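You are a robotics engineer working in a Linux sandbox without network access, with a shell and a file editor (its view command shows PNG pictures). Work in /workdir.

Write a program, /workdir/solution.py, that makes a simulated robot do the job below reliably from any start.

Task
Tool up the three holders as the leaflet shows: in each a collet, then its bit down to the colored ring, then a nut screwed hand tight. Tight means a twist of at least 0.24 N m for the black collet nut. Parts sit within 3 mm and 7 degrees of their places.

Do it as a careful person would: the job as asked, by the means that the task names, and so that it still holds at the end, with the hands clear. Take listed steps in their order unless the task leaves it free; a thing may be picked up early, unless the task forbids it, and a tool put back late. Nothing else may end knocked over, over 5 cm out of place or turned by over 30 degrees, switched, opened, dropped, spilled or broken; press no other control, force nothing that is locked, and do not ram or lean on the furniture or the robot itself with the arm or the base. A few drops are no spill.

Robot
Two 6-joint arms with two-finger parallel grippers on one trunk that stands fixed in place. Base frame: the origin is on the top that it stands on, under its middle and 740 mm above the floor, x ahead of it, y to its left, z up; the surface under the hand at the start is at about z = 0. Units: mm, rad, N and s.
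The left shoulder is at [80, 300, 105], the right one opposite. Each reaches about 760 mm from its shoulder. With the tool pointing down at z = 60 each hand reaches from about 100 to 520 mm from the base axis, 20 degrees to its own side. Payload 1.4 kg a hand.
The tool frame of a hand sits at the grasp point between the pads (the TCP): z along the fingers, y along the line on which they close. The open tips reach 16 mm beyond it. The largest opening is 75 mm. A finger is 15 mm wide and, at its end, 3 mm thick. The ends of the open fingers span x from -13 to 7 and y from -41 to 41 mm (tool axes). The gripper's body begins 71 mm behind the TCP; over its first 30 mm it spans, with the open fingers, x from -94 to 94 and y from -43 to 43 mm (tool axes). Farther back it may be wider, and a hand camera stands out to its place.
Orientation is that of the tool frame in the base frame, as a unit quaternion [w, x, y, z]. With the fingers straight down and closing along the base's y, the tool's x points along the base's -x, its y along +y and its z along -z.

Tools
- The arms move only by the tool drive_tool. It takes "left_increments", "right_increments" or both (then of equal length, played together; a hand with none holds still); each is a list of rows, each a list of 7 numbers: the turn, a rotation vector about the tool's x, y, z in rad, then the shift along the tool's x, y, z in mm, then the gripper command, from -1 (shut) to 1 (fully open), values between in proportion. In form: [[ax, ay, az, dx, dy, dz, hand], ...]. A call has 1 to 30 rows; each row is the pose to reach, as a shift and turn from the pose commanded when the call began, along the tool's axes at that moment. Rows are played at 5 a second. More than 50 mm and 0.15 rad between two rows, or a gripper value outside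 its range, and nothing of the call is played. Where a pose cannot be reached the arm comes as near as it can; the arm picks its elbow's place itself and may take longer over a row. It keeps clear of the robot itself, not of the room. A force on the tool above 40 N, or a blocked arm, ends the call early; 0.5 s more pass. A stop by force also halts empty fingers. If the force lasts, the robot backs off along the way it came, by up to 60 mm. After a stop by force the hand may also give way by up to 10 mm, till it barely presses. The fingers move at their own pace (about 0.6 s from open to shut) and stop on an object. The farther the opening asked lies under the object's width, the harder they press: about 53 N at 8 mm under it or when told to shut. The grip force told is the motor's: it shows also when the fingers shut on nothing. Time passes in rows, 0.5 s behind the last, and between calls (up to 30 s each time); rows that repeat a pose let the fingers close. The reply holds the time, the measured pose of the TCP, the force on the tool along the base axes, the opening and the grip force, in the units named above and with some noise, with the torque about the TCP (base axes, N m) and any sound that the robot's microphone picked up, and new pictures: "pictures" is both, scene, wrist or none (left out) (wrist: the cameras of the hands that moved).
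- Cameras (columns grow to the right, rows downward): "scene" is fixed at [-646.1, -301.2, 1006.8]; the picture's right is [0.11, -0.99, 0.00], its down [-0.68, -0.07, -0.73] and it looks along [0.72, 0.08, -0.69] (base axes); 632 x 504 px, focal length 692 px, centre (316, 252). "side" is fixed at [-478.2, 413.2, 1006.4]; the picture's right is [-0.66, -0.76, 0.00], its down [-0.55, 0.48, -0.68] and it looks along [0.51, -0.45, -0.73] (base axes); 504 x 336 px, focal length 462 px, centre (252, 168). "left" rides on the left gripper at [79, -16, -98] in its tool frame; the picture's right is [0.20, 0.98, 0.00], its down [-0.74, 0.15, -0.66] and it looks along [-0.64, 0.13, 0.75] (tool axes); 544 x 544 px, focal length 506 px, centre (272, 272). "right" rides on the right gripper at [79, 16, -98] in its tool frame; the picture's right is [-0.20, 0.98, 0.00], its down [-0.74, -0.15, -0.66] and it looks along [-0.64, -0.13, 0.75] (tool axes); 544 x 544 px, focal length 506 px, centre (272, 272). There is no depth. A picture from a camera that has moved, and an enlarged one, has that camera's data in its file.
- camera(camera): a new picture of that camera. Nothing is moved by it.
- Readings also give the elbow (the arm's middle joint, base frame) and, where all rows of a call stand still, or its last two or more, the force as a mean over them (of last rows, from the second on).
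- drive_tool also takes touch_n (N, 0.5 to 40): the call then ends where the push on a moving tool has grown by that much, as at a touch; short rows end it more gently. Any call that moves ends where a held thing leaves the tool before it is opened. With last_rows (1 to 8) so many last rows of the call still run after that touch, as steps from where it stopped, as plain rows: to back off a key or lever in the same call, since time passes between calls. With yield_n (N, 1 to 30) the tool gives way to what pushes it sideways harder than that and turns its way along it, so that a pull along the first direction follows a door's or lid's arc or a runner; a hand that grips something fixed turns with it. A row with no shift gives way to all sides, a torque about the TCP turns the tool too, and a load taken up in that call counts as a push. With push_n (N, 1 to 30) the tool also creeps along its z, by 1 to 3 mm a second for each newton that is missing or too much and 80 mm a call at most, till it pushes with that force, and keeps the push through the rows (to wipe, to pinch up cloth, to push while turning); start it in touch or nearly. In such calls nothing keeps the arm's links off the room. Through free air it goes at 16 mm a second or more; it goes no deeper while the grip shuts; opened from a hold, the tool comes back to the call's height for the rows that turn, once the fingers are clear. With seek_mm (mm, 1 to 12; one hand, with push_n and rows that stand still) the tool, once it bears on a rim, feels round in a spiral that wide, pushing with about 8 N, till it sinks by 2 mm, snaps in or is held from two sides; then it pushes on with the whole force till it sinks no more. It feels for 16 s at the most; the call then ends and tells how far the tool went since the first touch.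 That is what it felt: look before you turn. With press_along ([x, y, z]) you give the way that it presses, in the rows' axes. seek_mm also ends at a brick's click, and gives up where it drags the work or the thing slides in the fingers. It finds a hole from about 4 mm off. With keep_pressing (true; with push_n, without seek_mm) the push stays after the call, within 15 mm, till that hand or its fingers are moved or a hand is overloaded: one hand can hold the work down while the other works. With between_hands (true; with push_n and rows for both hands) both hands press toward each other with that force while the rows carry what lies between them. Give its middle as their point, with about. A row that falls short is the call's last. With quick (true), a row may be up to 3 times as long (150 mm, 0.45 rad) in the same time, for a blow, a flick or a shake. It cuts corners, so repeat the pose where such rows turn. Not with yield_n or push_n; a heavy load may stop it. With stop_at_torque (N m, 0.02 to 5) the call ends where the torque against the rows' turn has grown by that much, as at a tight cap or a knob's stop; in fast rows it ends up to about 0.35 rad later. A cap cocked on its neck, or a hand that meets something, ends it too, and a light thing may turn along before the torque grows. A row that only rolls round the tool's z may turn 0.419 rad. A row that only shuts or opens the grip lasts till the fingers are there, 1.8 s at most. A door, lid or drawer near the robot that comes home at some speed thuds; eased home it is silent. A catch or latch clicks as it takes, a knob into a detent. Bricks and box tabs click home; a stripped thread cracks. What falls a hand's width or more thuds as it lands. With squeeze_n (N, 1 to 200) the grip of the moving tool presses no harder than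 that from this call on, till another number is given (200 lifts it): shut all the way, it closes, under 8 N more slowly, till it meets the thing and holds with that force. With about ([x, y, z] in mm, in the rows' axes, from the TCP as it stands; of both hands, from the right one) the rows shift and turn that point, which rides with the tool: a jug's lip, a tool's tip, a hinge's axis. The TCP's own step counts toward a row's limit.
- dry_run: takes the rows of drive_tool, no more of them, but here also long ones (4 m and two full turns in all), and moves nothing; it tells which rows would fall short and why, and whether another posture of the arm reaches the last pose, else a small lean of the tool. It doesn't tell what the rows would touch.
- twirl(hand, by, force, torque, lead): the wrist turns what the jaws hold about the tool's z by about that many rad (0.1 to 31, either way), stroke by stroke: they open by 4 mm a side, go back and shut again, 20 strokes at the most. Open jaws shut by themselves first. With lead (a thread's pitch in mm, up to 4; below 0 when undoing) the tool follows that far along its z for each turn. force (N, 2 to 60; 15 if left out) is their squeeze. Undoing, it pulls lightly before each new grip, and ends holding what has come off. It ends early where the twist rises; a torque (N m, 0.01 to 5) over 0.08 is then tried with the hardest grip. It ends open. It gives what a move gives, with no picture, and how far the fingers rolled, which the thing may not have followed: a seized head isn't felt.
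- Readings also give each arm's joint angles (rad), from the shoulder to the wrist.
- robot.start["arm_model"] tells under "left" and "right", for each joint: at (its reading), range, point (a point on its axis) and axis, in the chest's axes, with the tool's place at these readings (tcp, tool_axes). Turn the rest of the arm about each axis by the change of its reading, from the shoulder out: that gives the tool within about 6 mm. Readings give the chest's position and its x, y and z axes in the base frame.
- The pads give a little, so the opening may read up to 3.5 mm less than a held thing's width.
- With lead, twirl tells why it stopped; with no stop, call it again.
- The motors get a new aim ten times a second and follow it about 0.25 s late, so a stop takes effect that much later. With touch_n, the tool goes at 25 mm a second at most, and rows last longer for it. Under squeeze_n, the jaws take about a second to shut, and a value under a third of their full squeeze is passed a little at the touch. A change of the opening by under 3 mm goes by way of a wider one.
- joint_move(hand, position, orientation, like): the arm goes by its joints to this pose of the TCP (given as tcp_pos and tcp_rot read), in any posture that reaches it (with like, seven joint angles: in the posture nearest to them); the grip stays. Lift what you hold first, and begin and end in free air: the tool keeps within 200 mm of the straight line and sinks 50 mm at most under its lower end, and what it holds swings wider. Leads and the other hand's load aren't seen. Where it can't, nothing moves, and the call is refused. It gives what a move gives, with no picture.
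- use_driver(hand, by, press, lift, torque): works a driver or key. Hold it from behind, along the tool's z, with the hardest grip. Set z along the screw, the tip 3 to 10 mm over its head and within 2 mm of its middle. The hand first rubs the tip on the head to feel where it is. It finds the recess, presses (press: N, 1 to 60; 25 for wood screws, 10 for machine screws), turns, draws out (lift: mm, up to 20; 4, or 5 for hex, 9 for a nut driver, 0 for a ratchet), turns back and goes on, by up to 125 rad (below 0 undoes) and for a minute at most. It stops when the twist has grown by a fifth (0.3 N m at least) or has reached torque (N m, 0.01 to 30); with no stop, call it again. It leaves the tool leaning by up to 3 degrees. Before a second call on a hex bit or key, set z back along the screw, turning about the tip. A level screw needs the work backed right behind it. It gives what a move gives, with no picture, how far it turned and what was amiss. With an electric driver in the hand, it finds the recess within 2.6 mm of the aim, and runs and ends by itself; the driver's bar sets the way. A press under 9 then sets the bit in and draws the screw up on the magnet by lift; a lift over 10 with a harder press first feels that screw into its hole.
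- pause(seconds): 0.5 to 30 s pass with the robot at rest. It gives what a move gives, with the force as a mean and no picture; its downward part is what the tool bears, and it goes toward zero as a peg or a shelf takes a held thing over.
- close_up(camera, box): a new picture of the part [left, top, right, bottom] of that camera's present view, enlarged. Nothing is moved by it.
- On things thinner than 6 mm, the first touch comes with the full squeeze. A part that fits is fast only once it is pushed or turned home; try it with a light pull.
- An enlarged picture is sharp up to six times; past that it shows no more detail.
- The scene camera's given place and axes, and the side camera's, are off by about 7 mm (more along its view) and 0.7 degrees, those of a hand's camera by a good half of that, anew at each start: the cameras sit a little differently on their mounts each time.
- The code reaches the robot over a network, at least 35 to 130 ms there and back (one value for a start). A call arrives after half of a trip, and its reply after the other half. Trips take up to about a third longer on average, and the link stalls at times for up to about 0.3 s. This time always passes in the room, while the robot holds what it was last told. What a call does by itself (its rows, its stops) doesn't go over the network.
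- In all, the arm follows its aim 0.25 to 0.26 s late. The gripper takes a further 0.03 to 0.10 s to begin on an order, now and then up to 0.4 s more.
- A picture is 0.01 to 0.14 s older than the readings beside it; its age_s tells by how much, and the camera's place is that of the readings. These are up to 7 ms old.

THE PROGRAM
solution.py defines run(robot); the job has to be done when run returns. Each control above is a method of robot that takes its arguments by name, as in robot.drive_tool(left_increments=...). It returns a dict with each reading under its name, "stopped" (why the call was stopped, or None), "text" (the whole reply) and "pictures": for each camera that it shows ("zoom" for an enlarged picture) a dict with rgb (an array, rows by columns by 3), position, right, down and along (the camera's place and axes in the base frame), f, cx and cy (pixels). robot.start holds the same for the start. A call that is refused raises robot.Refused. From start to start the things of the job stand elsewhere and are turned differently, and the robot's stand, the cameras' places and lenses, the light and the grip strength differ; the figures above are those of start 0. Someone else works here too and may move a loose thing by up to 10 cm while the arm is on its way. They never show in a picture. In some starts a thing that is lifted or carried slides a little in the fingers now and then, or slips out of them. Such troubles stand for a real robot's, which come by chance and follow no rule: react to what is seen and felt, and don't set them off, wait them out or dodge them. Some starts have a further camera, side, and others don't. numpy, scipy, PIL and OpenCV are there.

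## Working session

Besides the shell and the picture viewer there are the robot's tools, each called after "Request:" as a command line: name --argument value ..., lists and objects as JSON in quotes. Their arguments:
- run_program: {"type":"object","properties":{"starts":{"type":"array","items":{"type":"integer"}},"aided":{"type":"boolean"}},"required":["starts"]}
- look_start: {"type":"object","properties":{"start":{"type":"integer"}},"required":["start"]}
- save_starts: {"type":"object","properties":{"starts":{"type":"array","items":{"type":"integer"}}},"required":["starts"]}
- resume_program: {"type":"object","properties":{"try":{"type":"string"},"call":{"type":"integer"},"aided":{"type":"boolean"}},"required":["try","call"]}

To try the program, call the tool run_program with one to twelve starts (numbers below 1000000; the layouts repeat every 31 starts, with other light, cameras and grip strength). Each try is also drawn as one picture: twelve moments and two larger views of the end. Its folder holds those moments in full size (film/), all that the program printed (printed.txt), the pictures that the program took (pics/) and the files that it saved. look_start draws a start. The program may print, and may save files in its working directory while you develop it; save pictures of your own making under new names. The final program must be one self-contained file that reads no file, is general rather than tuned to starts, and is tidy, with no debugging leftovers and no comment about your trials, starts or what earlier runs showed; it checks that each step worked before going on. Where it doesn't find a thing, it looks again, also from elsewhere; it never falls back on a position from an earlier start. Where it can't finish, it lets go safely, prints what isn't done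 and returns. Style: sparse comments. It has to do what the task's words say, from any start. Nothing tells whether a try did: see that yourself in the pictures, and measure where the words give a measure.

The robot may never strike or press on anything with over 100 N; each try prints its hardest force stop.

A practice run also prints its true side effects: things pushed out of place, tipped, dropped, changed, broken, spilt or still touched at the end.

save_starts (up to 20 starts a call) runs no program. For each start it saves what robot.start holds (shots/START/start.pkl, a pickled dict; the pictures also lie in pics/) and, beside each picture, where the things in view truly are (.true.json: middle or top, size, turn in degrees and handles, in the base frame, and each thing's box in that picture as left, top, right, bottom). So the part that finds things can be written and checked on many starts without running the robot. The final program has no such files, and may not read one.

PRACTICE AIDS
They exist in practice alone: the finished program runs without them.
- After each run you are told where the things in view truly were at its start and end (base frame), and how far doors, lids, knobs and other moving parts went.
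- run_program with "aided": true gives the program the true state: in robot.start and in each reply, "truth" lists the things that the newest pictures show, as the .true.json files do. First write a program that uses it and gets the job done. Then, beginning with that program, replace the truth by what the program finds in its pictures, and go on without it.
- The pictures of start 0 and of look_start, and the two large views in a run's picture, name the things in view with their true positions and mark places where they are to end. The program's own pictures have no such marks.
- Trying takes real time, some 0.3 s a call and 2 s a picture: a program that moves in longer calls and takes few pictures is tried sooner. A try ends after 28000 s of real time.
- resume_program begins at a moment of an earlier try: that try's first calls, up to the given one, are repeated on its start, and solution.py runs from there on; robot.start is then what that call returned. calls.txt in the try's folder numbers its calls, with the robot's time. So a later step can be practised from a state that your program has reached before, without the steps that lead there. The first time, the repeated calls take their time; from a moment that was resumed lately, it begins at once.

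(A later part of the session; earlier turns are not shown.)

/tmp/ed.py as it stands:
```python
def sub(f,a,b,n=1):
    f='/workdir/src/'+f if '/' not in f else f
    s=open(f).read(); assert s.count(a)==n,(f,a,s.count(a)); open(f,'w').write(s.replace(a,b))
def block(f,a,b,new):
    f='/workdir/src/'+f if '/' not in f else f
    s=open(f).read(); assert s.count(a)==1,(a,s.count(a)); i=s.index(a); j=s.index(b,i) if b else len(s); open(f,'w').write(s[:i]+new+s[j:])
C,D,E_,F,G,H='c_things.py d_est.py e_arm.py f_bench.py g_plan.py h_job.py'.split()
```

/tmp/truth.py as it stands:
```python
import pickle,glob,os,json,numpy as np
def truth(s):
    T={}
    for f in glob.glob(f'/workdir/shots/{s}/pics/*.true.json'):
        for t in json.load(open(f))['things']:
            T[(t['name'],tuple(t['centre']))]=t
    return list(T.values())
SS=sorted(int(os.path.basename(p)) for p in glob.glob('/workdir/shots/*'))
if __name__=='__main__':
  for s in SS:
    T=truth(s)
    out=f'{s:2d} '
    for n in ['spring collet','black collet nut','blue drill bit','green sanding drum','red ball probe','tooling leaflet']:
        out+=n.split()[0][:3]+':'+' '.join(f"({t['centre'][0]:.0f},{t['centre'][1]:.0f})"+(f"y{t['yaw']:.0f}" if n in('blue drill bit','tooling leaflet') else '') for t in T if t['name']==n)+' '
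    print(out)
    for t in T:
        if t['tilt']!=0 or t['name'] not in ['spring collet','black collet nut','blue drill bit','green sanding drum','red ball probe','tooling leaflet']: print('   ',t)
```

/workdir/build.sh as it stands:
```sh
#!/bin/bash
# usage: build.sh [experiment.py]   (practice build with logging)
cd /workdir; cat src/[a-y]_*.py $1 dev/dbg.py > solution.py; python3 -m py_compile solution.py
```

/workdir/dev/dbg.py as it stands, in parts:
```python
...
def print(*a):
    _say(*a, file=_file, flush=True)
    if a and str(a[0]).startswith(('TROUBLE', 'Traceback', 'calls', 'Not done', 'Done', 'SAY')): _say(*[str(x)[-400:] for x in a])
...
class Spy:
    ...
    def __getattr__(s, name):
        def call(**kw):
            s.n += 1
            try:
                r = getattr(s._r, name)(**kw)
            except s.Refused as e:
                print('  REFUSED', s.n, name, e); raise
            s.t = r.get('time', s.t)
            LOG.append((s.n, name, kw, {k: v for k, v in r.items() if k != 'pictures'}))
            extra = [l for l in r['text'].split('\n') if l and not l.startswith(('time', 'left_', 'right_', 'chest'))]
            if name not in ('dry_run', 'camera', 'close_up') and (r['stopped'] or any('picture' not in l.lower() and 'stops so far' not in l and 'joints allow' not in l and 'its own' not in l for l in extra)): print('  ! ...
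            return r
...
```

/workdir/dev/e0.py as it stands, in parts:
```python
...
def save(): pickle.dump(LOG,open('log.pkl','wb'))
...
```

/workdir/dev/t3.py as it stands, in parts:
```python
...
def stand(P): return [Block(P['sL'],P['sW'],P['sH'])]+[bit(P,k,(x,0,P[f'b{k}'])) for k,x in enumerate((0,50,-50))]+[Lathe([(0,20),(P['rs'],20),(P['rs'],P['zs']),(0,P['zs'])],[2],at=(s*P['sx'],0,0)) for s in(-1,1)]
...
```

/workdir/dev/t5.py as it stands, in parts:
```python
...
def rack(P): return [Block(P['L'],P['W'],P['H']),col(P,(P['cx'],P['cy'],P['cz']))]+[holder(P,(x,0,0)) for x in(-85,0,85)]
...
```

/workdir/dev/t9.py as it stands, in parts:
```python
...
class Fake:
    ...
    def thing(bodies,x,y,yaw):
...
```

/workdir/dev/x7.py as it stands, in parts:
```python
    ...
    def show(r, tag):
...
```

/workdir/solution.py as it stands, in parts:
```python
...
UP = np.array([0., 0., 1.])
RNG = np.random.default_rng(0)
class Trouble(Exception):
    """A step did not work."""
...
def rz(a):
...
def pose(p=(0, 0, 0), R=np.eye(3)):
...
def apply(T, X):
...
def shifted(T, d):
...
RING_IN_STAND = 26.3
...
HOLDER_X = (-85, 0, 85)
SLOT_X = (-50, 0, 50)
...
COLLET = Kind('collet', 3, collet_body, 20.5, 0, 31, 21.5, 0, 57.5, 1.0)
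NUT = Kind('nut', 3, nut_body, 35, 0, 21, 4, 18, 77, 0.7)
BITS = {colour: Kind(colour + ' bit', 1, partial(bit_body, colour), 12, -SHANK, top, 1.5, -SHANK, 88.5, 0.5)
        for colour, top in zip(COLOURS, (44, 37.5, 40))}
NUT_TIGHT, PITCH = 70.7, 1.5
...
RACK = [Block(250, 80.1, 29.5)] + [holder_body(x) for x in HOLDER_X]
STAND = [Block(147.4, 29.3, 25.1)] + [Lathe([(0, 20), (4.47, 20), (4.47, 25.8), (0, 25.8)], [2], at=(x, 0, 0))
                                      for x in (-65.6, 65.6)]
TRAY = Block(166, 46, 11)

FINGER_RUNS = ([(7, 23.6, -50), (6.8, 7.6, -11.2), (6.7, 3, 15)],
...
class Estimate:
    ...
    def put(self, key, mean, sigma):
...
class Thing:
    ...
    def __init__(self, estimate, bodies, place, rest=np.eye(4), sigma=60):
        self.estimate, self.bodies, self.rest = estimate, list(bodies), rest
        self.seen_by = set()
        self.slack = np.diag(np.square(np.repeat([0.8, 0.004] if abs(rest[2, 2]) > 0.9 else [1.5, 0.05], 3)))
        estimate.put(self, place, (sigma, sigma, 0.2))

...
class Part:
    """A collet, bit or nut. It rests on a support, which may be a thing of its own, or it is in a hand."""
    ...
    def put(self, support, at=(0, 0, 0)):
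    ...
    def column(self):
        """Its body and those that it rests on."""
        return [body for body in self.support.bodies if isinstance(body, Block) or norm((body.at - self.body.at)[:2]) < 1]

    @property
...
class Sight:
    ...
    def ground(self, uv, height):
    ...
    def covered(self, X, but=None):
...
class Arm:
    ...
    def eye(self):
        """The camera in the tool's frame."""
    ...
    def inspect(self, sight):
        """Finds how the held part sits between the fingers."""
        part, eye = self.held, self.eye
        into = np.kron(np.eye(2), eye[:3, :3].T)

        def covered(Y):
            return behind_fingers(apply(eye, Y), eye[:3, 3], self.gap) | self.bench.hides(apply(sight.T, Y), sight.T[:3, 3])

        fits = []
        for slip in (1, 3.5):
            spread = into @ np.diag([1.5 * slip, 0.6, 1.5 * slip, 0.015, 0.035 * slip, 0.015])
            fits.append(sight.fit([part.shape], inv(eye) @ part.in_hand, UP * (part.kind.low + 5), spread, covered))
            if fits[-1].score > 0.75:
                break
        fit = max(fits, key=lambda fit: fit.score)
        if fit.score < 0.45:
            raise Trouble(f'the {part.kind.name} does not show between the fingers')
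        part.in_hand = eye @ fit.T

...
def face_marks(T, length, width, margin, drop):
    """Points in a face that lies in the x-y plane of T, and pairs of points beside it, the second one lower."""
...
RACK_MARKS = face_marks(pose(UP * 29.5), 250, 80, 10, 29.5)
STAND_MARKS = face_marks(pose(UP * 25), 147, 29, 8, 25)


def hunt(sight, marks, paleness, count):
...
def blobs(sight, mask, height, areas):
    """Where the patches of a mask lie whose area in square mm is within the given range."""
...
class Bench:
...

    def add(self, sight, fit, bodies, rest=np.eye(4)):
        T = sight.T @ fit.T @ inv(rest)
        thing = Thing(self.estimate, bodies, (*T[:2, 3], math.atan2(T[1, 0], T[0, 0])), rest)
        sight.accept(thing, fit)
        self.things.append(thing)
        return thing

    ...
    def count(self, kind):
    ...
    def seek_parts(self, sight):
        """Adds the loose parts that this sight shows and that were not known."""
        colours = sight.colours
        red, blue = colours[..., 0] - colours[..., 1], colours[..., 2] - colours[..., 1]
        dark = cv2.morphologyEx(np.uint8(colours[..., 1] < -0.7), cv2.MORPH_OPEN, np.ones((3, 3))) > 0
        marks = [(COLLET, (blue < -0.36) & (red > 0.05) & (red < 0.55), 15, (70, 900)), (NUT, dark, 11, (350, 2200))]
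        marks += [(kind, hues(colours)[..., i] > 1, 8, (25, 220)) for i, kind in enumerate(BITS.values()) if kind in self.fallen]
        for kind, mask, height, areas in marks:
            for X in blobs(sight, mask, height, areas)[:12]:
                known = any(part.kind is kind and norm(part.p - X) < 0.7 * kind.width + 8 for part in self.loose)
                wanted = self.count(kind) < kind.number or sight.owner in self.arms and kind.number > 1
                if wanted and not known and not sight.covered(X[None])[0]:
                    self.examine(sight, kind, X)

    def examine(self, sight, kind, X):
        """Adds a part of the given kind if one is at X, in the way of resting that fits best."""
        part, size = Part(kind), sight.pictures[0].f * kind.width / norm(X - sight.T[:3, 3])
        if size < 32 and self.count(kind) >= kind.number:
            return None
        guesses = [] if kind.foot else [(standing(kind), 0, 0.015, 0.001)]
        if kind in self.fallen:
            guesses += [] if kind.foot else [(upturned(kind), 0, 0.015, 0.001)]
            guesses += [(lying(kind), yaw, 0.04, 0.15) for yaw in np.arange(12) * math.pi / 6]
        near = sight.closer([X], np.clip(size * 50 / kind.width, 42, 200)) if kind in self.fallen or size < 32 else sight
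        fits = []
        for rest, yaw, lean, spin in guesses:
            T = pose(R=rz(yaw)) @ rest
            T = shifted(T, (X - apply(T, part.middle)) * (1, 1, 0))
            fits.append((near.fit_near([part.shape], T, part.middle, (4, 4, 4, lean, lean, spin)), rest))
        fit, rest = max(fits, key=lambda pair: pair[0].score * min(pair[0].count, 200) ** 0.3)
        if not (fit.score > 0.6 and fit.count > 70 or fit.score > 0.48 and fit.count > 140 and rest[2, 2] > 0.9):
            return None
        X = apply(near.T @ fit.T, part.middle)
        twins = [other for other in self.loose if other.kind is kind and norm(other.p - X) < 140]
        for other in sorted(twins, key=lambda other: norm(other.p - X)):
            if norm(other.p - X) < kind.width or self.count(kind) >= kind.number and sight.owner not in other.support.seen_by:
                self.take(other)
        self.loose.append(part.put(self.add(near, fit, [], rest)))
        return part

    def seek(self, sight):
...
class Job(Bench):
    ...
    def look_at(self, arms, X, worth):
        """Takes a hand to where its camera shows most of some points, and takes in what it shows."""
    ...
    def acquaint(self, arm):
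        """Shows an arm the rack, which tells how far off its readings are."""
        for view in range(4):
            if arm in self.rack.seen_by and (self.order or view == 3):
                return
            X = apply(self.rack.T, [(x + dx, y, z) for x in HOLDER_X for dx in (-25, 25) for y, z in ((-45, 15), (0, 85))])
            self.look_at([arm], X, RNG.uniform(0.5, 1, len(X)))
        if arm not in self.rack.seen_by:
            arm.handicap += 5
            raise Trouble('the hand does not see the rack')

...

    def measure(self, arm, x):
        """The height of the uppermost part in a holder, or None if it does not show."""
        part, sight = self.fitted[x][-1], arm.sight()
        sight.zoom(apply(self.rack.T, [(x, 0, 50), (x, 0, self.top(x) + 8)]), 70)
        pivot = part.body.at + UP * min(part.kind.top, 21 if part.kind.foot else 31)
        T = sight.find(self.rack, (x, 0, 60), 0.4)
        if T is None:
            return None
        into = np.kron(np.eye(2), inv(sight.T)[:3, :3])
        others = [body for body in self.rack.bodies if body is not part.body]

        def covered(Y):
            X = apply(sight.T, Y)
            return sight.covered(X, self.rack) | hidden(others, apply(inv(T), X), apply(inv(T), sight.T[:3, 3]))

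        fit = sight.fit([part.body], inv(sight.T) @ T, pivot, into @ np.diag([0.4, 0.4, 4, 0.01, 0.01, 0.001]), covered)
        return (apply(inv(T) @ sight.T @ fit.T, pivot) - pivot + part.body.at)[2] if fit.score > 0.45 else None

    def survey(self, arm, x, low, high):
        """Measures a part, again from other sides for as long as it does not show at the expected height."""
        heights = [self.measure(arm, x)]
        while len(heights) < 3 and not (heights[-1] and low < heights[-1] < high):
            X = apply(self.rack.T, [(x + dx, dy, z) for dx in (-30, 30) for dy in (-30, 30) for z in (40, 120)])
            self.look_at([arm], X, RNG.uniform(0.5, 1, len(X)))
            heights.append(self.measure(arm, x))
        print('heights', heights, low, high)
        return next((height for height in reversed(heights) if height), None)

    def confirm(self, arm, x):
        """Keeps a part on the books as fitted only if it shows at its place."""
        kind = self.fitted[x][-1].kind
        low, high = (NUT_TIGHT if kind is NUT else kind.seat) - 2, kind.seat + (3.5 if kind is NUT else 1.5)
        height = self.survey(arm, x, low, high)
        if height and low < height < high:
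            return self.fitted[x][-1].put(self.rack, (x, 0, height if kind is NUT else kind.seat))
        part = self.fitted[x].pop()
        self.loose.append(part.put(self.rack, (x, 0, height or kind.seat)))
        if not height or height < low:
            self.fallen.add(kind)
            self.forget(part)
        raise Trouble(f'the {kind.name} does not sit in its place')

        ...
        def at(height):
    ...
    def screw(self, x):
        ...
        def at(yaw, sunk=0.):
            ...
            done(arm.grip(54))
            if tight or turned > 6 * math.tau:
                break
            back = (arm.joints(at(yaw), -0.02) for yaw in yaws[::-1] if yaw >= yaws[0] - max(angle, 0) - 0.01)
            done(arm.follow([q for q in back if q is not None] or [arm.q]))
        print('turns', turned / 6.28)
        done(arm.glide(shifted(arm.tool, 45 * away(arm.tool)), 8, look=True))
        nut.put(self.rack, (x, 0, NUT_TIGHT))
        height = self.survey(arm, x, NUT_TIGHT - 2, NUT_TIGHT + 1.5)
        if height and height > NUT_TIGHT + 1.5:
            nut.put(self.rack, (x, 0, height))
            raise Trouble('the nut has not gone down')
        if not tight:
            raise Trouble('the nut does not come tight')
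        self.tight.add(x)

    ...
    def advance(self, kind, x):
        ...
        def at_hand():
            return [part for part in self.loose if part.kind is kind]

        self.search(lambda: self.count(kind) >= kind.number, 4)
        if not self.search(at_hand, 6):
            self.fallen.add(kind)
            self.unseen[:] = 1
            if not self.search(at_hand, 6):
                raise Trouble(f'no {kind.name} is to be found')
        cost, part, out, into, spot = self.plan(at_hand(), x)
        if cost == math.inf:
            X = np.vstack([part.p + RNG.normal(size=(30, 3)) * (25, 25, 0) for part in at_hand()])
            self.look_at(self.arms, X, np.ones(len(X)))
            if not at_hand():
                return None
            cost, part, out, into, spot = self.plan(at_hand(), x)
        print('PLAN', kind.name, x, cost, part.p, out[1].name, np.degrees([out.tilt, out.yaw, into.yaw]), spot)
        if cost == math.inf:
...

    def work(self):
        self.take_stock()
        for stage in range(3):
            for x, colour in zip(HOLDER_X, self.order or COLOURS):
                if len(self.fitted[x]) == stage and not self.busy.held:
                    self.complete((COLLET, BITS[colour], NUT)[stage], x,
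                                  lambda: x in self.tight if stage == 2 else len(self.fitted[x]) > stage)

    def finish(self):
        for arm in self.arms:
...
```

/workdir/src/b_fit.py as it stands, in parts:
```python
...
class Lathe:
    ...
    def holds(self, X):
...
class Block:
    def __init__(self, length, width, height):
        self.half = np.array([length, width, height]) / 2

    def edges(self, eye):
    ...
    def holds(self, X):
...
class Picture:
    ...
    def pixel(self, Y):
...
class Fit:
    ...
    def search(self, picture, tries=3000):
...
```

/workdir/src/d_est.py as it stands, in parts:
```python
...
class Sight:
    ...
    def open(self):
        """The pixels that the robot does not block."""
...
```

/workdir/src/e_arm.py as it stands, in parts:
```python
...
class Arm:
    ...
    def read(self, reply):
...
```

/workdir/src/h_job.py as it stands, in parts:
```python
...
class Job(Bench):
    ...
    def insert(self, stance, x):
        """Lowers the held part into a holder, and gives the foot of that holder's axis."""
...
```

```bash
cd /workdir && python3 - <<'E'
from PIL import Image
d='/workdir/runs/024_start36/pics/'
ims=[Image.open(d+f).convert('RGB') for f in ('000_scene.png','000_side.png','000_right.png')]
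W=Image.new('RGB',(sum(i.width for i in ims),544)); x=0
for im in ims: W.paste(im,(x,0)); x+=im.width
W.save('/workdir/v/s36.png')
E
python3 - <<'E'
import sys; sys.path.insert(0,'/tmp')
from truth import *
for s in (5,36,67):
    print(s)
    for t in truth(s): print('  ',t['name'],t['centre'],t['yaw'],t['tilt'],t.get('size'))
E
```

```text
5
   spring collet [91.0, -141.0, 16.0] -134.0 0 [21.0, 20.0, 31.0]
   spring collet [178.0, -256.0, 16.0] -179.0 0 [21.0, 20.0, 31.0]
   red ball probe [120.0, 78.0, 34.0] -46.0 0 [12.0, 12.0, 64.0]
   black collet nut [455.0, -316.0, 11.0] 140.0 0 [35.0, 35.0, 21.0]
   black collet nut [607.0, -252.0, 11.0] 176.0 0 [35.0, 35.0, 21.0]
   black collet nut [575.0, -512.0, 11.0] 101.0 0 [35.0, 35.0, 21.0]
   tooling leaflet [270.0, -11.0, 180.0] -141.0 18 [420.0, 193.0, 265.0]
36
   spring collet [91.0, -141.0, 16.0] -134.0 0 [21.0, 20.0, 31.0]
   spring collet [178.0, -256.0, 16.0] -179.0 0 [21.0, 20.0, 31.0]
   green sanding drum [190.0, 8.0, 33.0] -38.0 1 [12.0, 12.0, 62.0]
   red ball probe [120.0, 78.0, 34.0] -46.0 0 [12.0, 12.0, 64.0]
   black collet nut [455.0, -316.0, 11.0] 140.0 0 [35.0, 35.0, 21.0]
   black collet nut [607.0, -252.0, 11.0] 176.0 0 [35.0, 35.0, 21.0]
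   black collet nut [575.0, -512.0, 11.0] 101.0 0 [35.0, 35.0, 21.0]
   tooling leaflet [270.0, -11.0, 180.0] -141.0 18 [420.0, 193.0, 265.0]
67
   spring collet [91.0, -141.0, 16.0] -134.0 0 [21.0, 20.0, 31.0]
   spring collet [178.0, -256.0, 16.0] -179.0 0 [21.0, 20.0, 31.0]
   spring collet [268.0, 38.0, 16.0] 57.0 0 [21.0, 20.0, 31.0]
   blue drill bit [155.0, 42.0, 36.0] -43.0 0 [12.0, 12.0, 68.0]
   green sanding drum [190.0, 8.0, 33.0] -38.0 1 [12.0, 12.0, 62.0]
   red ball probe [120.0, 78.0, 34.0] -46.0 0 [12.0, 12.0, 64.0]
   black collet nut [455.0, -316.0, 11.0] 140.0 0 [35.0, 35.0, 21.0]
   black collet nut [607.0, -252.0, 11.0] 176.0 0 [35.0, 35.0, 21.0]
   black collet nut [575.0, -512.0, 11.0] 101.0 0 [35.0, 35.0, 21.0]
   tooling leaflet [270.0, -11.0, 180.0] -141.0 18 [420.0, 193.0, 265.0]
```

View /workdir/v/s36.png

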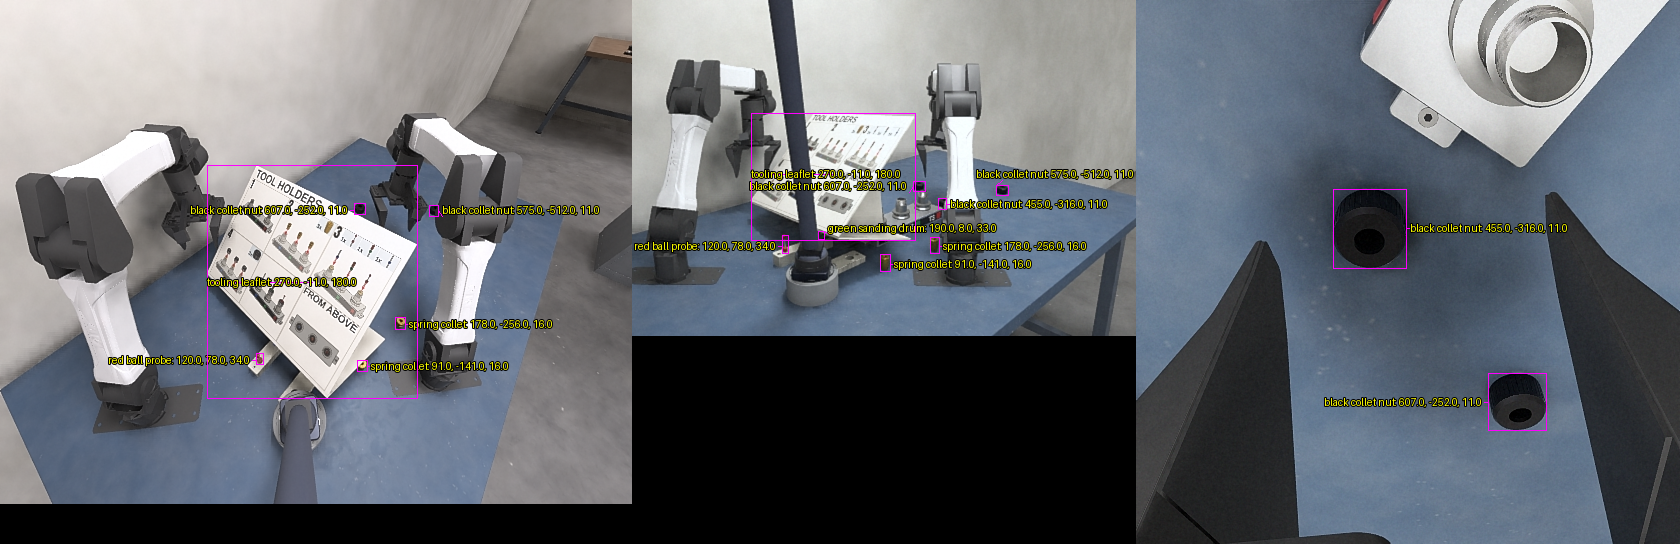

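```bash
cd /workdir && grep -l "left the tool" runs/*/log.txt runs/*/printed.txt 2>/dev/null; python3 - <<'E'
import pickle,numpy as np
np.set_printoptions(precision=1,suppress=True,linewidth=200)
for run,c in (('015_start11',43),('023_start21',319)):
    L=[l for l in pickle.load(open(f'/workdir/runs/{run}/log.pkl','rb')) if l[0]>0]
    for n,name,kw,r in L:
        if c-3<=n<=c+4:
            rows=kw.get('right_increments') or kw.get('left_increments') or []
            print(run,n,name,len(rows),r.get('time'),r.get('right_tcp_pos'),r.get('right_finger_gap'),r['stopped'],[l for l in r['text'].split('\n') if 'sound' in l or 'thud' in l])
E
grep -h "in hand" runs/02[23]_*/log.txt | awk '{print}' | sed -E 's/[][]/ /g' | awk '{printf "%s %s %s\n",$3,$4,$5}' | python3 -c "
import sys,numpy as np
A=np.loadtxt(sys.stdin); print(len(A)); print(np.percentile(A,[0,1,10,50,90,99,100],axis=0))"
```

```text
runs/023_start21/log.txt
runs/015_start11/printed.txt
015_start11 40 drive_tool 2 52.3 [298.8, 31.8, 38.8] 53.7 None []
015_start11 41 drive_tool 2 53.8 [299.0, 31.6, 38.8] 18.9 None []
015_start11 42 drive_tool 2 54.7 [297.9, 29.6, 39.5] 18.9 None []
015_start11 43 drive_tool 6 56.9 [295.4, 26.0, 89.4] 0.0 stopped in row 6 (right hand): the held thing left the tool; the commanded pose is now the measured one []
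023_start21 316 drive_tool 2 646.7 [597.8, -203.1, 27.1] 34.0 None []
023_start21 317 drive_tool 4 648.1 [595.4, -203.4, 41.9] 34.0 None []
023_start21 318 drive_tool 6 649.9 [584.0, -208.4, 89.8] 34.0 None []
023_start21 319 drive_tool 17 652.2 [499.8, -187.9, 158.4] 0.0 stopped in row 9 (right hand): the held thing left the tool; the commanded pose is now the measured one []
023_start21 320 joint_move 0 653.0 [499.9, -187.4, 158.5] 0.0 None []
023_start21 321 drive_tool 2 653.9 [499.9, -187.4, 158.5] 0.0 None []
023_start21 322 joint_move 0 654.7 [499.7, -187.0, 158.5] 0.0 None []
023_start21 323 drive_tool 2 656.0 [499.6, -186.8, 158.6] 74.2 None []
333
[[-1.39   -0.6    10.19  ]
 [-1.2108 -0.4568 10.5596]
 [-0.49   -0.28   11.27  ]
 [ 0.83    0.02   12.64  ]
 [ 2.168   0.31   13.854 ]
 [ 3.8472  0.48   14.528 ]
 [ 7.19    0.52   14.9   ]]
```

```bash
cd /workdir && python3 - <<'E'
import glob,re,numpy as np
np.set_printoptions(precision=2,suppress=True,linewidth=200)
num=lambda s: np.array([float(v) for v in re.findall(r'-?\d+\.?\d*(?:e-?\d+)?',s)])
n=0
for f in sorted(glob.glob('runs/0[12][0-9]_*/log.txt')):
    L=open(f).read().split('\n'); k=0; plan=''
    for i,l in enumerate(L):
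        if l.startswith('PLAN'): plan=l[:22]; k=0
        if 'in hand' in l:
            m=re.search(r'call (\d+).*moved (\[.*?\]) (\[.*?\])',L[i-1])
            if m:
                d,a=num(m[2]),num(m[3]); n+=1
                if (k==0 and (np.linalg.norm(d)>3.2 or np.linalg.norm(a)>6)) or (k>0 and (np.linalg.norm(d)>1.2 or np.linalg.norm(a)>2.5)): print(f[5:17],plan,k,m[1],d,a,l.strip())
            k+=1
print(n)
E
```

```text
017_start11/ PLAN collet -85 0.0009 24 172 [-0.05 -1.45  1.32] [-0.56 -0.13 -0.16] in hand [-2.33 -0.03  8.12] axis [-0.11  0.   -0.99]
017_start16/ PLAN blue bit -85 0.33 17 341 [ 0.03  0.46 -1.19] [-3.07  0.3   0.03] in hand [ 1.91 -0.36 11.57] axis [-0.39  0.   -0.92]
017_start16/ PLAN green bit 0 1.575 0 363 [-0.48  1.26 -6.91] [-3.63  0.39 -0.13] in hand [ 1.32 -0.35 12.44] axis [-0.61 -0.   -0.79]
017_start16/ PLAN green bit 0 1.575 1 371 [-0.13  0.71 -4.14] [-2.78  0.41  0.25] in hand [ 1.43 -0.4  12.31] axis [-0.61 -0.   -0.79]
017_start16/ PLAN red bit 85 2.9878 3 422 [-0.01 -0.4  -0.18] [ 4.26 -0.72 -0.23] in hand [ 3.9  -0.34 12.25] axis [-0.82 -0.01 -0.58]
017_start16/ PLAN red bit 85 2.9878 4 433 [-0.05 -0.14  1.41] [-0.23  0.04  0.07] in hand [ 3.11 -0.57 13.4 ] axis [-0.81 -0.01 -0.58]
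017_start16/ PLAN nut 85 4.51098088 3 846 [-0.13 -0.46  2.51] [ 0.12  0.01 -0.43] in hand [ 0.94 -0.73 13.07] axis [-0.75  0.01 -0.66]
017_start16/ PLAN nut 85 4.51098088 4 859 [0.22 0.11 1.5 ] [-0.08 -0.01 -0.19] in hand [ 0.19 -0.51 13.83] axis [-0.75  0.01 -0.66]
017_start3/l PLAN red bit 85 1.1554 0 169 [ 0.27  0.14 -1.52] [ 8.03 -0.8  -0.18] in hand [ 0.21  0.18 12.67] axis [-0.25  0.   -0.97]
017_start3/l PLAN red bit 85 1.1554 5 196 [ 0.01 -0.17  1.03] [ 5.19 -0.36  0.08] in hand [-0.86 -0.01 14.37] axis [-0.35 -0.01 -0.94]
017_start3/l PLAN red bit 85 1.1554 6 201 [-0.03  0.    0.56] [-5.    0.29 -0.04] in hand [-1.21 -0.11 14.79] axis [-0.26  0.   -0.96]
017_start3/l PLAN red bit 85 1.1554 12 242 [-0.02 -0.23  1.17] [ 3.42 -0.23  0.05] in hand [-0.92 -0.07 14.61] axis [-0.32 -0.01 -0.95]
017_start3/l PLAN red bit 85 1.1554 13 250 [-0.    0.04  0.24] [-2.75  0.16 -0.03] in hand [-1.11 -0.11 14.77] axis [-0.27  0.   -0.96]
017_start3/l PLAN red bit 85 2.8944 1 431 [0.05 0.2  0.74] [-5.19  0.84  0.  ] in hand [ 1.44 -0.14 19.11] axis [-0.85  0.   -0.53]
017_start7/l PLAN collet 85 5.60279 6 448 [-0.16 -1.02  3.01] [ 4.72 -0.78  0.06] in hand [ 3.55  0.45 12.29] axis [-0.74  0.   -0.67]
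017_start8/l PLAN collet 0 0.880707 2 335 [-0.07 -0.19 -2.53] [ 1.32 -0.32 -0.55] in hand [-7.37 -0.38 -4.67] axis [-0.51 -0.03 -0.86]
017_start8/l PLAN collet 0 0.880707 4 361 [-0.09 -0.14 -1.35] [ 0.81 -0.15 -0.19] in hand [-6.81 -0.2  -5.22] axis [-0.52 -0.03 -0.85]
017_start8/l PLAN collet 0 0.880707 5 374 [-0.01  0.14  1.2 ] [-0.56 -0.02 -0.23] in hand [-7.69 -0.39 -4.41] axis [-0.51 -0.02 -0.86]
018_start12/ PLAN collet 85 1.37958 1 78 [ 0.04 -0.99  4.23] [ 2.07 -0.3  -0.61] in hand [ 1.88 -0.39 17.11] axis [-0.81  0.   -0.59]
018_start12/ PLAN collet 85 1.37958 2 85 [-0.05  0.88 -4.44] [-1.96  0.29  0.72] in hand [ 2.67 -0.13 16.  ] axis [-0.81  0.   -0.58]
018_start12/ PLAN red bit 85 3.0246 1 155 [-0.11 -0.2  -1.06] [-3.57  0.56  0.29] in hand [ 2.76 -0.15 13.75] axis [-0.76 -0.01 -0.64]
018_start12/ PLAN red bit 85 3.0246 2 160 [-0.38 -0.05 -5.05] [ 4.13 -0.69 -0.17] in hand [ 3.01 -0.13 13.42] axis [-0.77 -0.01 -0.64]
018_start8/l PLAN nut 85 2.83827726 1 393 [-0.48 -1.08 -0.34] [ 4.15 -0.65 -0.34] in hand [ 4.82 -0.19 15.41] axis [-0.76 -0.   -0.65]
022_start16/ PLAN green bit 0 1.578 1 139 [ 0.01  0.41 -1.16] [ 1.35 -0.18 -0.04] in hand [ 3.82  0.05 10.55] axis [-0.58  0.01 -0.81]
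022_start29/ PLAN collet 85 4.69738 0 74 [-1.09 -3.74 -4.14] [-0.06 -0.97 -1.55] in hand [ 7.15  0.04 12.04] axis [-0.29  0.03 -0.96]
913
```

```bash
cd /workdir && rm -rf old/src_v3 && cp -r src old/src_v3 && PYTHONPATH=/tmp python3 - <<'E'
from ed import *
# parts that land on the rack, the stand or the tray, or drop back into a slot
sub(D,"        self.seen_by = set()\n","        self.seen_by, self.under = set(), []\n")
sub(D,"""        return [body for body in self.support.bodies if isinstance(body, Block) or norm((body.at - self.body.at)[:2]) < 1]
""","""        return self.support.under + [body for body in self.support.bodies
                                     if isinstance(body, Block) or norm((body.at - self.body.at)[:2]) < 1]
""")
sub(C,"        self.half = np.array([length, width, height]) / 2\n" if False else "TRAY = Block(166, 46, 11)\n","TRAY = Block(166, 46, 11)\n")
sub('b_fit.py',"        self.half = np.array([length, width, height]) / 2\n","        self.half, self.height = np.array([length, width, height]) / 2, height\n")
sub(F,"""    def add(self, sight, fit, bodies, rest=np.eye(4)):
""","""    def blocks_under(self, X):
        return [body for thing in self.things for body in thing.bodies
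                if isinstance(body, Block) and body.holds(apply(inv(thing.T), X * (1, 1, 0)) + UP)]

    def add(self, sight, fit, bodies, rest=np.eye(4)):
""")
block(F,"        for kind, mask, height, areas in marks:\n","    def examine(","""        for kind, mask, height, areas in marks:
            for X in blobs(sight, mask, height, areas)[:12]:
                if kind in self.fallen:
                    X = self.landing(sight, kind, X)
                known = any(part.kind is kind and norm(part.p - X) < 0.7 * kind.width + 8 for part in self.loose)
                wanted = self.count(kind) < kind.number or sight.owner in self.arms and kind.number > 1
                if wanted and not known and not sight.covered(X[None])[0]:
                    self.examine(sight, kind, X)

    def landing(self, sight, kind, X):
        \"\"\"Where a fallen part is that seems to be at X: it may have come down on a block, or back into its slot.\"\"\"
        for block in (RACK[0], STAND[0], TRAY):
            Y = sight.ground(sight.pixel(X), X[2] + block.height)
            if block in self.blocks_under(Y):
                for slot in [(x, 0, RING_IN_STAND) for x in SLOT_X if kind.foot and not self.count(kind)]:
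                    ring = apply(self.stand.T, slot) + 4 * UP
                    if norm(sight.ground(sight.pixel(X), ring[2]) - ring) < 8:
                        self.loose.append(Part(kind).put(self.stand, slot))
                return Y
        return X

""")
sub(F,"""        fits = []
        for rest, yaw, lean, spin in guesses:
            T = pose(R=rz(yaw)) @ rest
""","""        fits, under = [], self.blocks_under(X) * (kind in self.fallen)
        for rest, yaw, lean, spin in guesses:
            rest = shifted(rest, UP * sum(block.height for block in under))
            T = pose(R=rz(yaw)) @ rest
""")
sub(F,"""        self.loose.append(part.put(self.add(near, fit, [], rest)))
""","""        self.loose.append(part.put(self.add(near, fit, [], rest)))
        part.support.under = under
""")
# measuring any part in a holder, and a last look
sub(H,"""    def measure(self, arm, x):
        \"\"\"The height of the uppermost part in a holder, or None if it does not show.\"\"\"
        part, sight = self.fitted[x][-1], arm.sight()
""","""    def measure(self, arm, part):
        \"\"\"The height of a part in a holder, or None if it does not show.\"\"\"
        x, sight = int(part.body.at[0]), arm.sight()
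""")
sub(H,"""    def survey(self, arm, x, low, high):""","""    def survey(self, arm, part, low, high):""")
sub(H,"""        heights = [self.measure(arm, x)]
""","""        x, heights = part.body.at[0], [self.measure(arm, part)]
""")
sub(H,"heights.append(self.measure(arm, x))","heights.append(self.measure(arm, part))")
sub(H,"height = self.survey(arm, x, low, high)","height = self.survey(arm, self.fitted[x][-1], low, high)")
sub(H,"height = self.survey(arm, x, NUT_TIGHT - 2, NUT_TIGHT + 1.5)","height = self.survey(arm, nut, NUT_TIGHT - 2, NUT_TIGHT + 1.5)")
sub(H,"""                raise Trouble(f'no {kind.name} is to be found')
""","""                self.unrest += 2
                raise Trouble(f'no {kind.name} is to be found')
""")
sub(H,"""                                  lambda: x in self.tight if stage == 2 else len(self.fitted[x]) > stage)
""","""                                  lambda: x in self.tight if stage == 2 else len(self.fitted[x]) > stage)
        self.look_over()
""")
sub(H,"""    def work(self):
""","""    def look_over(self):
        \"\"\"Checks at the end that the bits and nuts are still in their places.\"\"\"
        if self.tight:
            self.look_at([self.busy], apply(self.rack.T, RACK_VIEW), np.ones(len(RACK_VIEW)))
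        for x in sorted(self.tight):
            for part in self.fitted[x][1:]:
                low, high = part.body.at[2] - 2.5, part.body.at[2] + 2.5
                if not low < (self.survey(self.busy, part, low, high) or 0) < high:
                    print(f'Not done: the {part.kind.name} of holder {HOLDER_X.index(x) + 1} does not show in its place')

    def work(self):
""")
sub(H,"""            X = apply(self.rack.T, [(x + dx, y, z) for x in HOLDER_X for dx in (-25, 25) for y, z in ((-45, 15), (0, 85))])
            self.look_at([arm], X, RNG.uniform(0.5, 1, len(X)))
""","""            self.look_at([arm], apply(self.rack.T, RACK_VIEW), RNG.uniform(0.5, 1, len(RACK_VIEW)))
""")
sub(F,"STAND_MARKS = face_marks(pose(UP * 25), 147, 29, 8, 25)\n","""STAND_MARKS = face_marks(pose(UP * 25), 147, 29, 8, 25)
RACK_VIEW = [(x + dx, y, z) for x in HOLDER_X for dx in (-25, 25) for y, z in ((-45, 15), (0, 85))]
""")
E
cat > dev/slip.py <<'E'


# ================================================================ practice-only: lets go of each part once on its way
import random, pickle as _pk, io as _io, os as _os
_rnd = random.Random()
FUSE = (3, 30)
SHARED = dict(enumerate([COLLET, NUT, *BITS.values(), *RACK, *STAND, TRAY]))


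def freeze(job, path):
    class P(_pk.Pickler):
        def persistent_id(s, o):
            if o is job.robot: return 'robot'
            if isinstance(o, type) and globals().get(o.__name__) is o and o.__module__ == Job.__module__: return 'class:' + o.__name__
            return next((f'shared:{k}' for k, v in SHARED.items() if v is o), None)
    P(open(path, 'wb')).dump(job)


def thaw(robot, path):
    class U(_pk.Unpickler):
        def persistent_load(s, k):
            return robot if k == 'robot' else globals()[k[6:]] if k[0] == 'c' else SHARED[int(k[7:])]
    return U(open(path, 'rb')).load()


class Slipper:
    def __init__(s, arm): s.arm = arm
    def __getattr__(s, n): return getattr(s.arm.bench.robot, n)
    def drive_tool(s, **kw):
        arm, robot = s.arm, s.arm.bench.robot
        key = arm.name + '_increments'; rows = kw[key]; job = arm.bench
        if arm.held and job.fuse is not None:
            if len(rows) > job.fuse:
                k, job.fuse = job.fuse, None
                rows = [list(r) for r in rows[:k + 3]]
                for r in rows[k:]: r[6] = (arm.held.kind.width + 6) / 37.5 - 1
                robot.drive_tool(**{key: (rows + [rows[-1]])[:30]})
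                reply = dict(robot.drive_tool(**{key: [[0, 0, 0, 0, 0, 0, -1]] * 3}))
                reply['stopped'] = 'the held thing left the tool'
                print('SAY dropped', arm.held.kind.name, 'call', robot.n)
                job.just_dropped = True
                return reply
            job.fuse -= len(rows)
        return robot.drive_tool(**kw)


_complete, _recover = Job.complete, Job.recover
def _dropping_complete(self, kind, x, finished):
    self.fuse, self.task = _rnd.randint(*FUSE), (kind, x)
    self.fallen.clear()
    for arm in self.arms: arm.robot = Slipper(arm)
    n = self.robot.n
    _complete(self, kind, x, finished)
    print('SAY', 'OK' if finished() else 'FAILED', kind.name, x, 'calls', self.robot.n - n)
def _freezing_recover(self, x):
    if self.__dict__.pop('just_dropped', False):
        for arm in self.arms: arm.robot = self.robot
        freeze(self, f'job{self.robot.n}.pkl')
    _recover(self, x)
Job.complete, Job.recover = _dropping_complete, _freezing_recover
Job.screw = lambda self, x: self.tight.add(x)
Job.look_over = lambda self: None
E
python3 - <<'E'
s=open('/workdir/dev/dbg.py').read()
if 'TRUTH' not in s:
    s=s.replace("""            extra = [l for""","""            if r.get('truth') and name != 'close_up':
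                odd = [f"{t['name'][:9]}{[round(v) for v in t['centre']]}y{t['yaw']:.0f}t{t['tilt']:.0f}" for t in (r['truth'] if isinstance(r['truth'], list) else []) if isinstance(t, dict) and t.get('tilt', 0) > 5 and t['centre'][2] < 70]
                if odd: print('      TRUTH', s.n, *odd)
            extra = [l for""")
    open('/workdir/dev/dbg.py','w').write(s)
E
grep -l truth runs/*/solution.py | head -3; grep -h "truth" dev/x*.py | head -5; ./build.sh dev/slip.py && echo built
```

```text
runs/010_start1/solution.py
runs/011_start1/solution.py
runs/012_start1/solution.py
    for t in A.reply.get('truth') or []:
        if name in t['name']: print('     truth', t['name'], t['centre'], t['tilt'], t.get('foot_top_z'), t.get('yaw'))
    for t in A.reply.get('truth') or []:
        if name in t['name'] and (t['centre'][2] > 25 or 'drill' in name): print('     truth', t['name'], t['centre'], t['tilt'], t.get('foot_top_z'), t.get('yaw'))
        t = [x for x in r.get('truth') or [] if 'nut' in x['name'] and x['centre'][2] > 30]
built
```

Request:
run_program --starts '[17,20,24,28]' --aided true

```text
start 17: the program ran to its end; ended at 1280 s after 674 calls; force stops 0; side effects: none; picture: runs/025_start17/film.png
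truly, at the start (base frame, mm): spring collet middle [308.0, 79.0, 16.0], turned 74.0 degrees; spring collet middle [199.0, 165.0, 16.0], turned -100.0 degrees; spring collet middle [428.0, -151.0, 16.0], turned 144.0 degrees; blue drill bit middle [156.0, 42.0, 36.0], turned -45.0 degrees; green sanding drum middle [191.0, 7.0, 33.0], turned -45.0 degrees; red ball probe middle [120.0, 78.0, 34.0], turned -45.0 degrees; black collet nut middle [374.0, -122.0, 11.0], turned -34.0 degrees; black collet nut middle [381.0, -357.0, 11.0], turned -3.0 degrees; black collet nut middle [505.0, -411.0, 11.0], turned -151.0 degrees; tooling leaflet middle [566.0, -51.0, 133.0], turned -38.0 degrees
truly, at the end (base frame, mm): spring collet middle [371.0, -244.0, 73.0], turned 100.0 degrees; spring collet middle [311.0, -184.0, 73.0], turned -148.0 degrees; spring collet middle [251.0, -123.0, 73.0], turned 144.0 degrees; blue drill bit middle [251.0, -123.0, 98.0], turned 118.0 degrees; green sanding drum middle [311.0, -184.0, 95.0], turned -5.0 degrees; red ball probe middle [363.0, -158.0, 6.0], turned -149.0 degrees; black collet nut middle [311.0, -184.0, 88.0], turned -46.0 degrees; black collet nut middle [251.0, -124.0, 87.0], turned -10.0 degrees; black collet nut middle [297.0, -140.0, 41.0], turned -99.0 degrees
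SAY dropped collet call 22
TROUBLE the collet has slipped out
SAY OK collet -85 calls 36
SAY dropped collet call 60
TROUBLE the collet has slipped out
SAY OK collet 0 calls 41
SAY dropped collet call 100
TROUBLE the collet has slipped out
TROUBLE the collet does not go in
SAY OK collet 85 calls 167
SAY dropped blue bit call 268
TROUBLE the blue bit has slipped out
TROUBLE the blue bit does not go in
TROUBLE a pose is out of reach
TROUBLE a pose is out of reach
SAY OK blue bit -85 calls 182
SAY dropped green bit call 448
TROUBLE the green bit has slipped out
SAY OK green bit 0 calls 107
SAY dropped red bit call 559
TROUBLE the red bit has slipped out
TROUBLE the red bit is out of reach
TROUBLE the red bit is out of reach
TROUBLE the red bit is out of reach
TROUBLE the red bit is out of reach
TROUBLE the red bit is out of reach
TROUBLE the red bit is out of reach
TROUBLE the red bit is out of reach
TROUBLE the red bit is out of reach
TROUBLE the red bit is out of reach
TROUBLE the red bit is out of reach
TROUBLE the red bit is out of reach
SAY FAILED red bit 85 calls 53
TROUBLE the nut is not where it was
SAY dropped nut call 615
TROUBLE the nut has slipped out
SAY OK nut -85 calls 57
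SAY dropped nut call 667
TROUBLE the nut has slipped out
SAY OK nut 0 calls 18
Not done: holder 3 lacks its bit, its nut, the tightening of its nut
calls 674 time 1280.4

start 20: the program ran to its end; ended at 779 s after 428 calls; force stops 0; side effects: none; picture: runs/025_start20/film.png
truly, at the start (base frame, mm): spring collet middle [311.0, -144.0, 16.0], turned 153.0 degrees; spring collet middle [240.0, -218.0, 16.0], turned 22.0 degrees; spring collet middle [-1.0, 118.0, 16.0], turned -46.0 degrees; blue drill bit middle [226.0, 113.0, 36.0], turned -45.0 degrees; green sanding drum middle [262.0, 78.0, 33.0], turned -45.0 degrees; red ball probe middle [191.0, 148.0, 34.0], turned -45.0 degrees; black collet nut middle [564.0, -255.0, 11.0], turned -118.0 degrees; black collet nut middle [461.0, 8.0, 11.0], turned 40.0 degrees; black collet nut middle [371.0, -250.0, 11.0], turned -128.0 degrees; tooling leaflet middle [562.0, 136.0, 133.0], turned -48.0 degrees
truly, at the end (base frame, mm): spring collet middle [322.0, -53.0, 73.0], turned 108.0 degrees; spring collet middle [442.0, -174.0, 73.0], turned -73.0 degrees; blue drill bit middle [200.0, 43.0, 6.0], turned -142.0 degrees; red ball probe middle [442.0, -173.0, 96.0], turned 94.0 degrees; black collet nut middle [607.0, -77.0, 11.0], turned 1.0 degrees; black collet nut middle [442.0, -173.0, 87.0], turned -64.0 degrees; black collet nut middle [382.0, -113.0, 87.0], turned -112.0 degrees
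SAY dropped collet call 21
TROUBLE the collet has slipped out
SAY OK collet -85 calls 36
SAY dropped collet call 58
TROUBLE the collet has slipped out
SAY OK collet 0 calls 38
SAY dropped collet call 97
TROUBLE the collet has slipped out
SAY OK collet 85 calls 42
SAY dropped blue bit call 143
TROUBLE the blue bit has slipped out
TROUBLE the blue bit is not where it was
TROUBLE the blue bit is out of reach
TROUBLE the blue bit is out of reach
TROUBLE the blue bit is out of reach
TROUBLE the blue bit is out of reach
TROUBLE the blue bit is out of reach
TROUBLE the blue bit is out of reach
TROUBLE the blue bit is out of reach
TROUBLE the blue bit is out of reach
TROUBLE the blue bit is out of reach
TROUBLE the blue bit is out of reach
SAY FAILED blue bit -85 calls 48
SAY dropped green bit call 191
TROUBLE the green bit has slipped out
SAY OK green bit 0 calls 41
SAY dropped red bit call 227
TROUBLE the held thing left the tool
TROUBLE the red bit does not show between the fingers
TROUBLE the red bit does not show between the fingers
TROUBLE the red bit is not where it was
SAY OK red bit 85 calls 111
SAY dropped nut call 338
TROUBLE the nut has slipped out
SAY OK nut 0 calls 48
SAY dropped nut call 385
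TROUBLE the nut has slipped out
SAY OK nut 85 calls 51
Not done: holder 1 lacks its bit, its nut, the tightening of its nut
calls 428 time 779.0

start 24: the program ran to its end; ended at 1111 s after 648 calls; force stops 2, the hardest at 44 N; side effects: th drum is still touched; picture: runs/025_start24/film.png
truly, at the start (base frame, mm): spring collet middle [312.0, -214.0, 16.0], turned 102.0 degrees; spring collet middle [243.0, -123.0, 16.0], turned 105.0 degrees; spring collet middle [335.0, -58.0, 16.0], turned -34.0 degrees; blue drill bit middle [297.0, 42.0, 36.0], turned -45.0 degrees; green sanding drum middle [332.0, 7.0, 33.0], turned -45.0 degrees; red ball probe middle [262.0, 78.0, 34.0], turned -45.0 degrees; black collet nut middle [598.0, -322.0, 11.0], turned -132.0 degrees; black collet nut middle [505.0, -75.0, 11.0], turned -93.0 degrees; black collet nut middle [526.0, -535.0, 11.0], turned 158.0 degrees; tooling leaflet middle [642.0, 35.0, 133.0], turned -44.0 degrees
truly, at the end (base frame, mm): spring collet middle [512.0, -244.0, 73.0], turned 114.0 degrees; spring collet middle [336.0, -150.0, 9.0], turned 132.0 degrees; spring collet middle [452.0, -184.0, 73.0], turned -95.0 degrees; blue drill bit middle [398.0, -140.0, 88.0], turned -148.0 degrees; green sanding drum middle [172.0, -373.0, 129.0], turned -57.0 degrees; red ball probe middle [513.0, -244.0, 96.0], turned 166.0 degrees; black collet nut middle [598.0, -322.0, 11.0], turned -132.0 degrees; black collet nut middle [453.0, -184.0, 88.0], turned -82.0 degrees; black collet nut middle [526.0, -535.0, 11.0], turned 158.0 degrees
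SAY dropped collet call 24
TROUBLE the collet has slipped out
SAY OK collet -85 calls 17
TROUBLE the collet has slipped out
TROUBLE the collet is not where it was
SAY dropped collet call 59
TROUBLE the collet has slipped out
SAY OK collet 0 calls 57
SAY dropped collet call 95
TROUBLE the collet has slipped out
SAY OK collet 85 calls 73
SAY dropped blue bit call 173
TROUBLE the held thing left the tool
TROUBLE the blue bit does not go in
TROUBLE the blue bit does not go in
TROUBLE stopped in row 11 (right hand): the force on the tool passed its limit at 44 N (the readings are from after the stop); the commanded pose is now the measured one
TROUBLE stopped in row 14 (right hand): the force on the tool passed its limit at 40 N (the readings are from after the stop); the commanded pose is now the measured one
TROUBLE the blue bit is not where it was
TROUBLE the rack does not show
TROUBLE the rack does not show
TROUBLE the blue bit does not sit in its place
TROUBLE no blue bit is to be found
SAY FAILED blue bit -85 calls 379
SAY dropped green bit call 550
TROUBLE the green bit has slipped out
SAY OK green bit 0 calls 17
SAY dropped red bit call 564
TROUBLE the red bit has slipped out
SAY OK red bit 85 calls 47
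SAY dropped nut call 615
TROUBLE the held thing left the tool
TROUBLE the nut does not show between the fingers
TROUBLE the nut does not show between the fingers
TROUBLE the nut does not show between the fingers
TROUBLE the nut does not show between the fingers
TROUBLE the nut does not show between the fingers
TROUBLE the nut does not show between the fingers
TROUBLE the nut does not show between the fingers
TROUBLE the nut does not show between the fingers
TROUBLE the nut does not show between the fingers
TROUBLE the nut does not show between the fingers
TROUBLE the nut does not show between the fingers
SAY FAILED nut 0 calls 45
Not done: holder 1 lacks its bit, its nut, the tightening of its nut
Not done: holder 2 lacks its nut, the tightening of its nut
Not done: holder 3 lacks its nut, the tightening of its nut
calls 648 time 1111.2

start 28: the program ran to its end; ended at 808 s after 457 calls; force stops 0; side effects: none; picture: runs/025_start28/film.png
truly, at the start (base frame, mm): spring collet middle [248.0, -309.0, 16.0], turned 75.0 degrees; spring collet middle [115.0, 75.0, 16.0], turned -65.0 degrees; spring collet middle [273.0, 183.0, 16.0], turned 145.0 degrees; blue drill bit middle [226.0, 42.0, 36.0], turned -45.0 degrees; green sanding drum middle [262.0, 7.0, 33.0], turned -45.0 degrees; red ball probe middle [191.0, 78.0, 34.0], turned -45.0 degrees; black collet nut middle [490.0, -341.0, 11.0], turned -151.0 degrees; black collet nut middle [600.0, -521.0, 11.0], turned 83.0 degrees; black collet nut middle [650.0, -388.0, 11.0], turned -96.0 degrees; tooling leaflet middle [556.0, -77.0, 133.0], turned -55.0 degrees
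truly, at the end (base frame, mm): spring collet middle [382.0, -184.0, 73.0], turned 97.0 degrees; spring collet middle [442.0, -243.0, 73.0], turned 176.0 degrees; blue drill bit middle [321.0, -124.0, 98.0], turned -3.0 degrees; green sanding drum middle [235.0, -53.0, 6.0], turned 51.0 degrees; red ball probe middle [442.0, -244.0, 96.0], turned 175.0 degrees; black collet nut middle [322.0, -124.0, 87.0], turned 6.0 degrees; black collet nut middle [986.0, -163.0, 17.0], turned 37.0 degrees; black collet nut middle [442.0, -244.0, 87.0], turned -86.0 degrees
SAY dropped collet call 24
TROUBLE the collet has slipped out
SAY OK collet -85 calls 35
TROUBLE the collet lies otherwise than it seemed to
TROUBLE the collet is not where it was
SAY dropped collet call 65
TROUBLE the collet has slipped out
SAY OK collet 0 calls 44
SAY dropped collet call 104
TROUBLE the collet has slipped out
SAY OK collet 85 calls 61
SAY dropped blue bit call 164
TROUBLE the blue bit has slipped out
TROUBLE the blue bit does not go in
SAY OK blue bit -85 calls 129
SAY dropped green bit call 295
TROUBLE the green bit has slipped out
TROUBLE the green bit is out of reach
TROUBLE the green bit is out of reach
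TROUBLE the green bit is out of reach
TROUBLE the green bit is out of reach
TROUBLE the green bit is out of reach
TROUBLE the green bit is out of reach
TROUBLE the green bit is out of reach
TROUBLE the green bit is out of reach
TROUBLE the green bit is out of reach
TROUBLE the green bit is out of reach
TROUBLE the green bit is out of reach
SAY FAILED green bit 0 calls 40
SAY dropped red bit call 332
TROUBLE the red bit has slipped out
SAY OK red bit 85 calls 35
SAY dropped nut call 369
TROUBLE the nut has slipped out
SAY OK nut -85 calls 43
SAY dropped nut call 411
TROUBLE the nut has slipped out
SAY OK nut 85 calls 55
Not done: holder 2 lacks its bit, its nut, the tightening of its nut
calls 457 time 808.0
```

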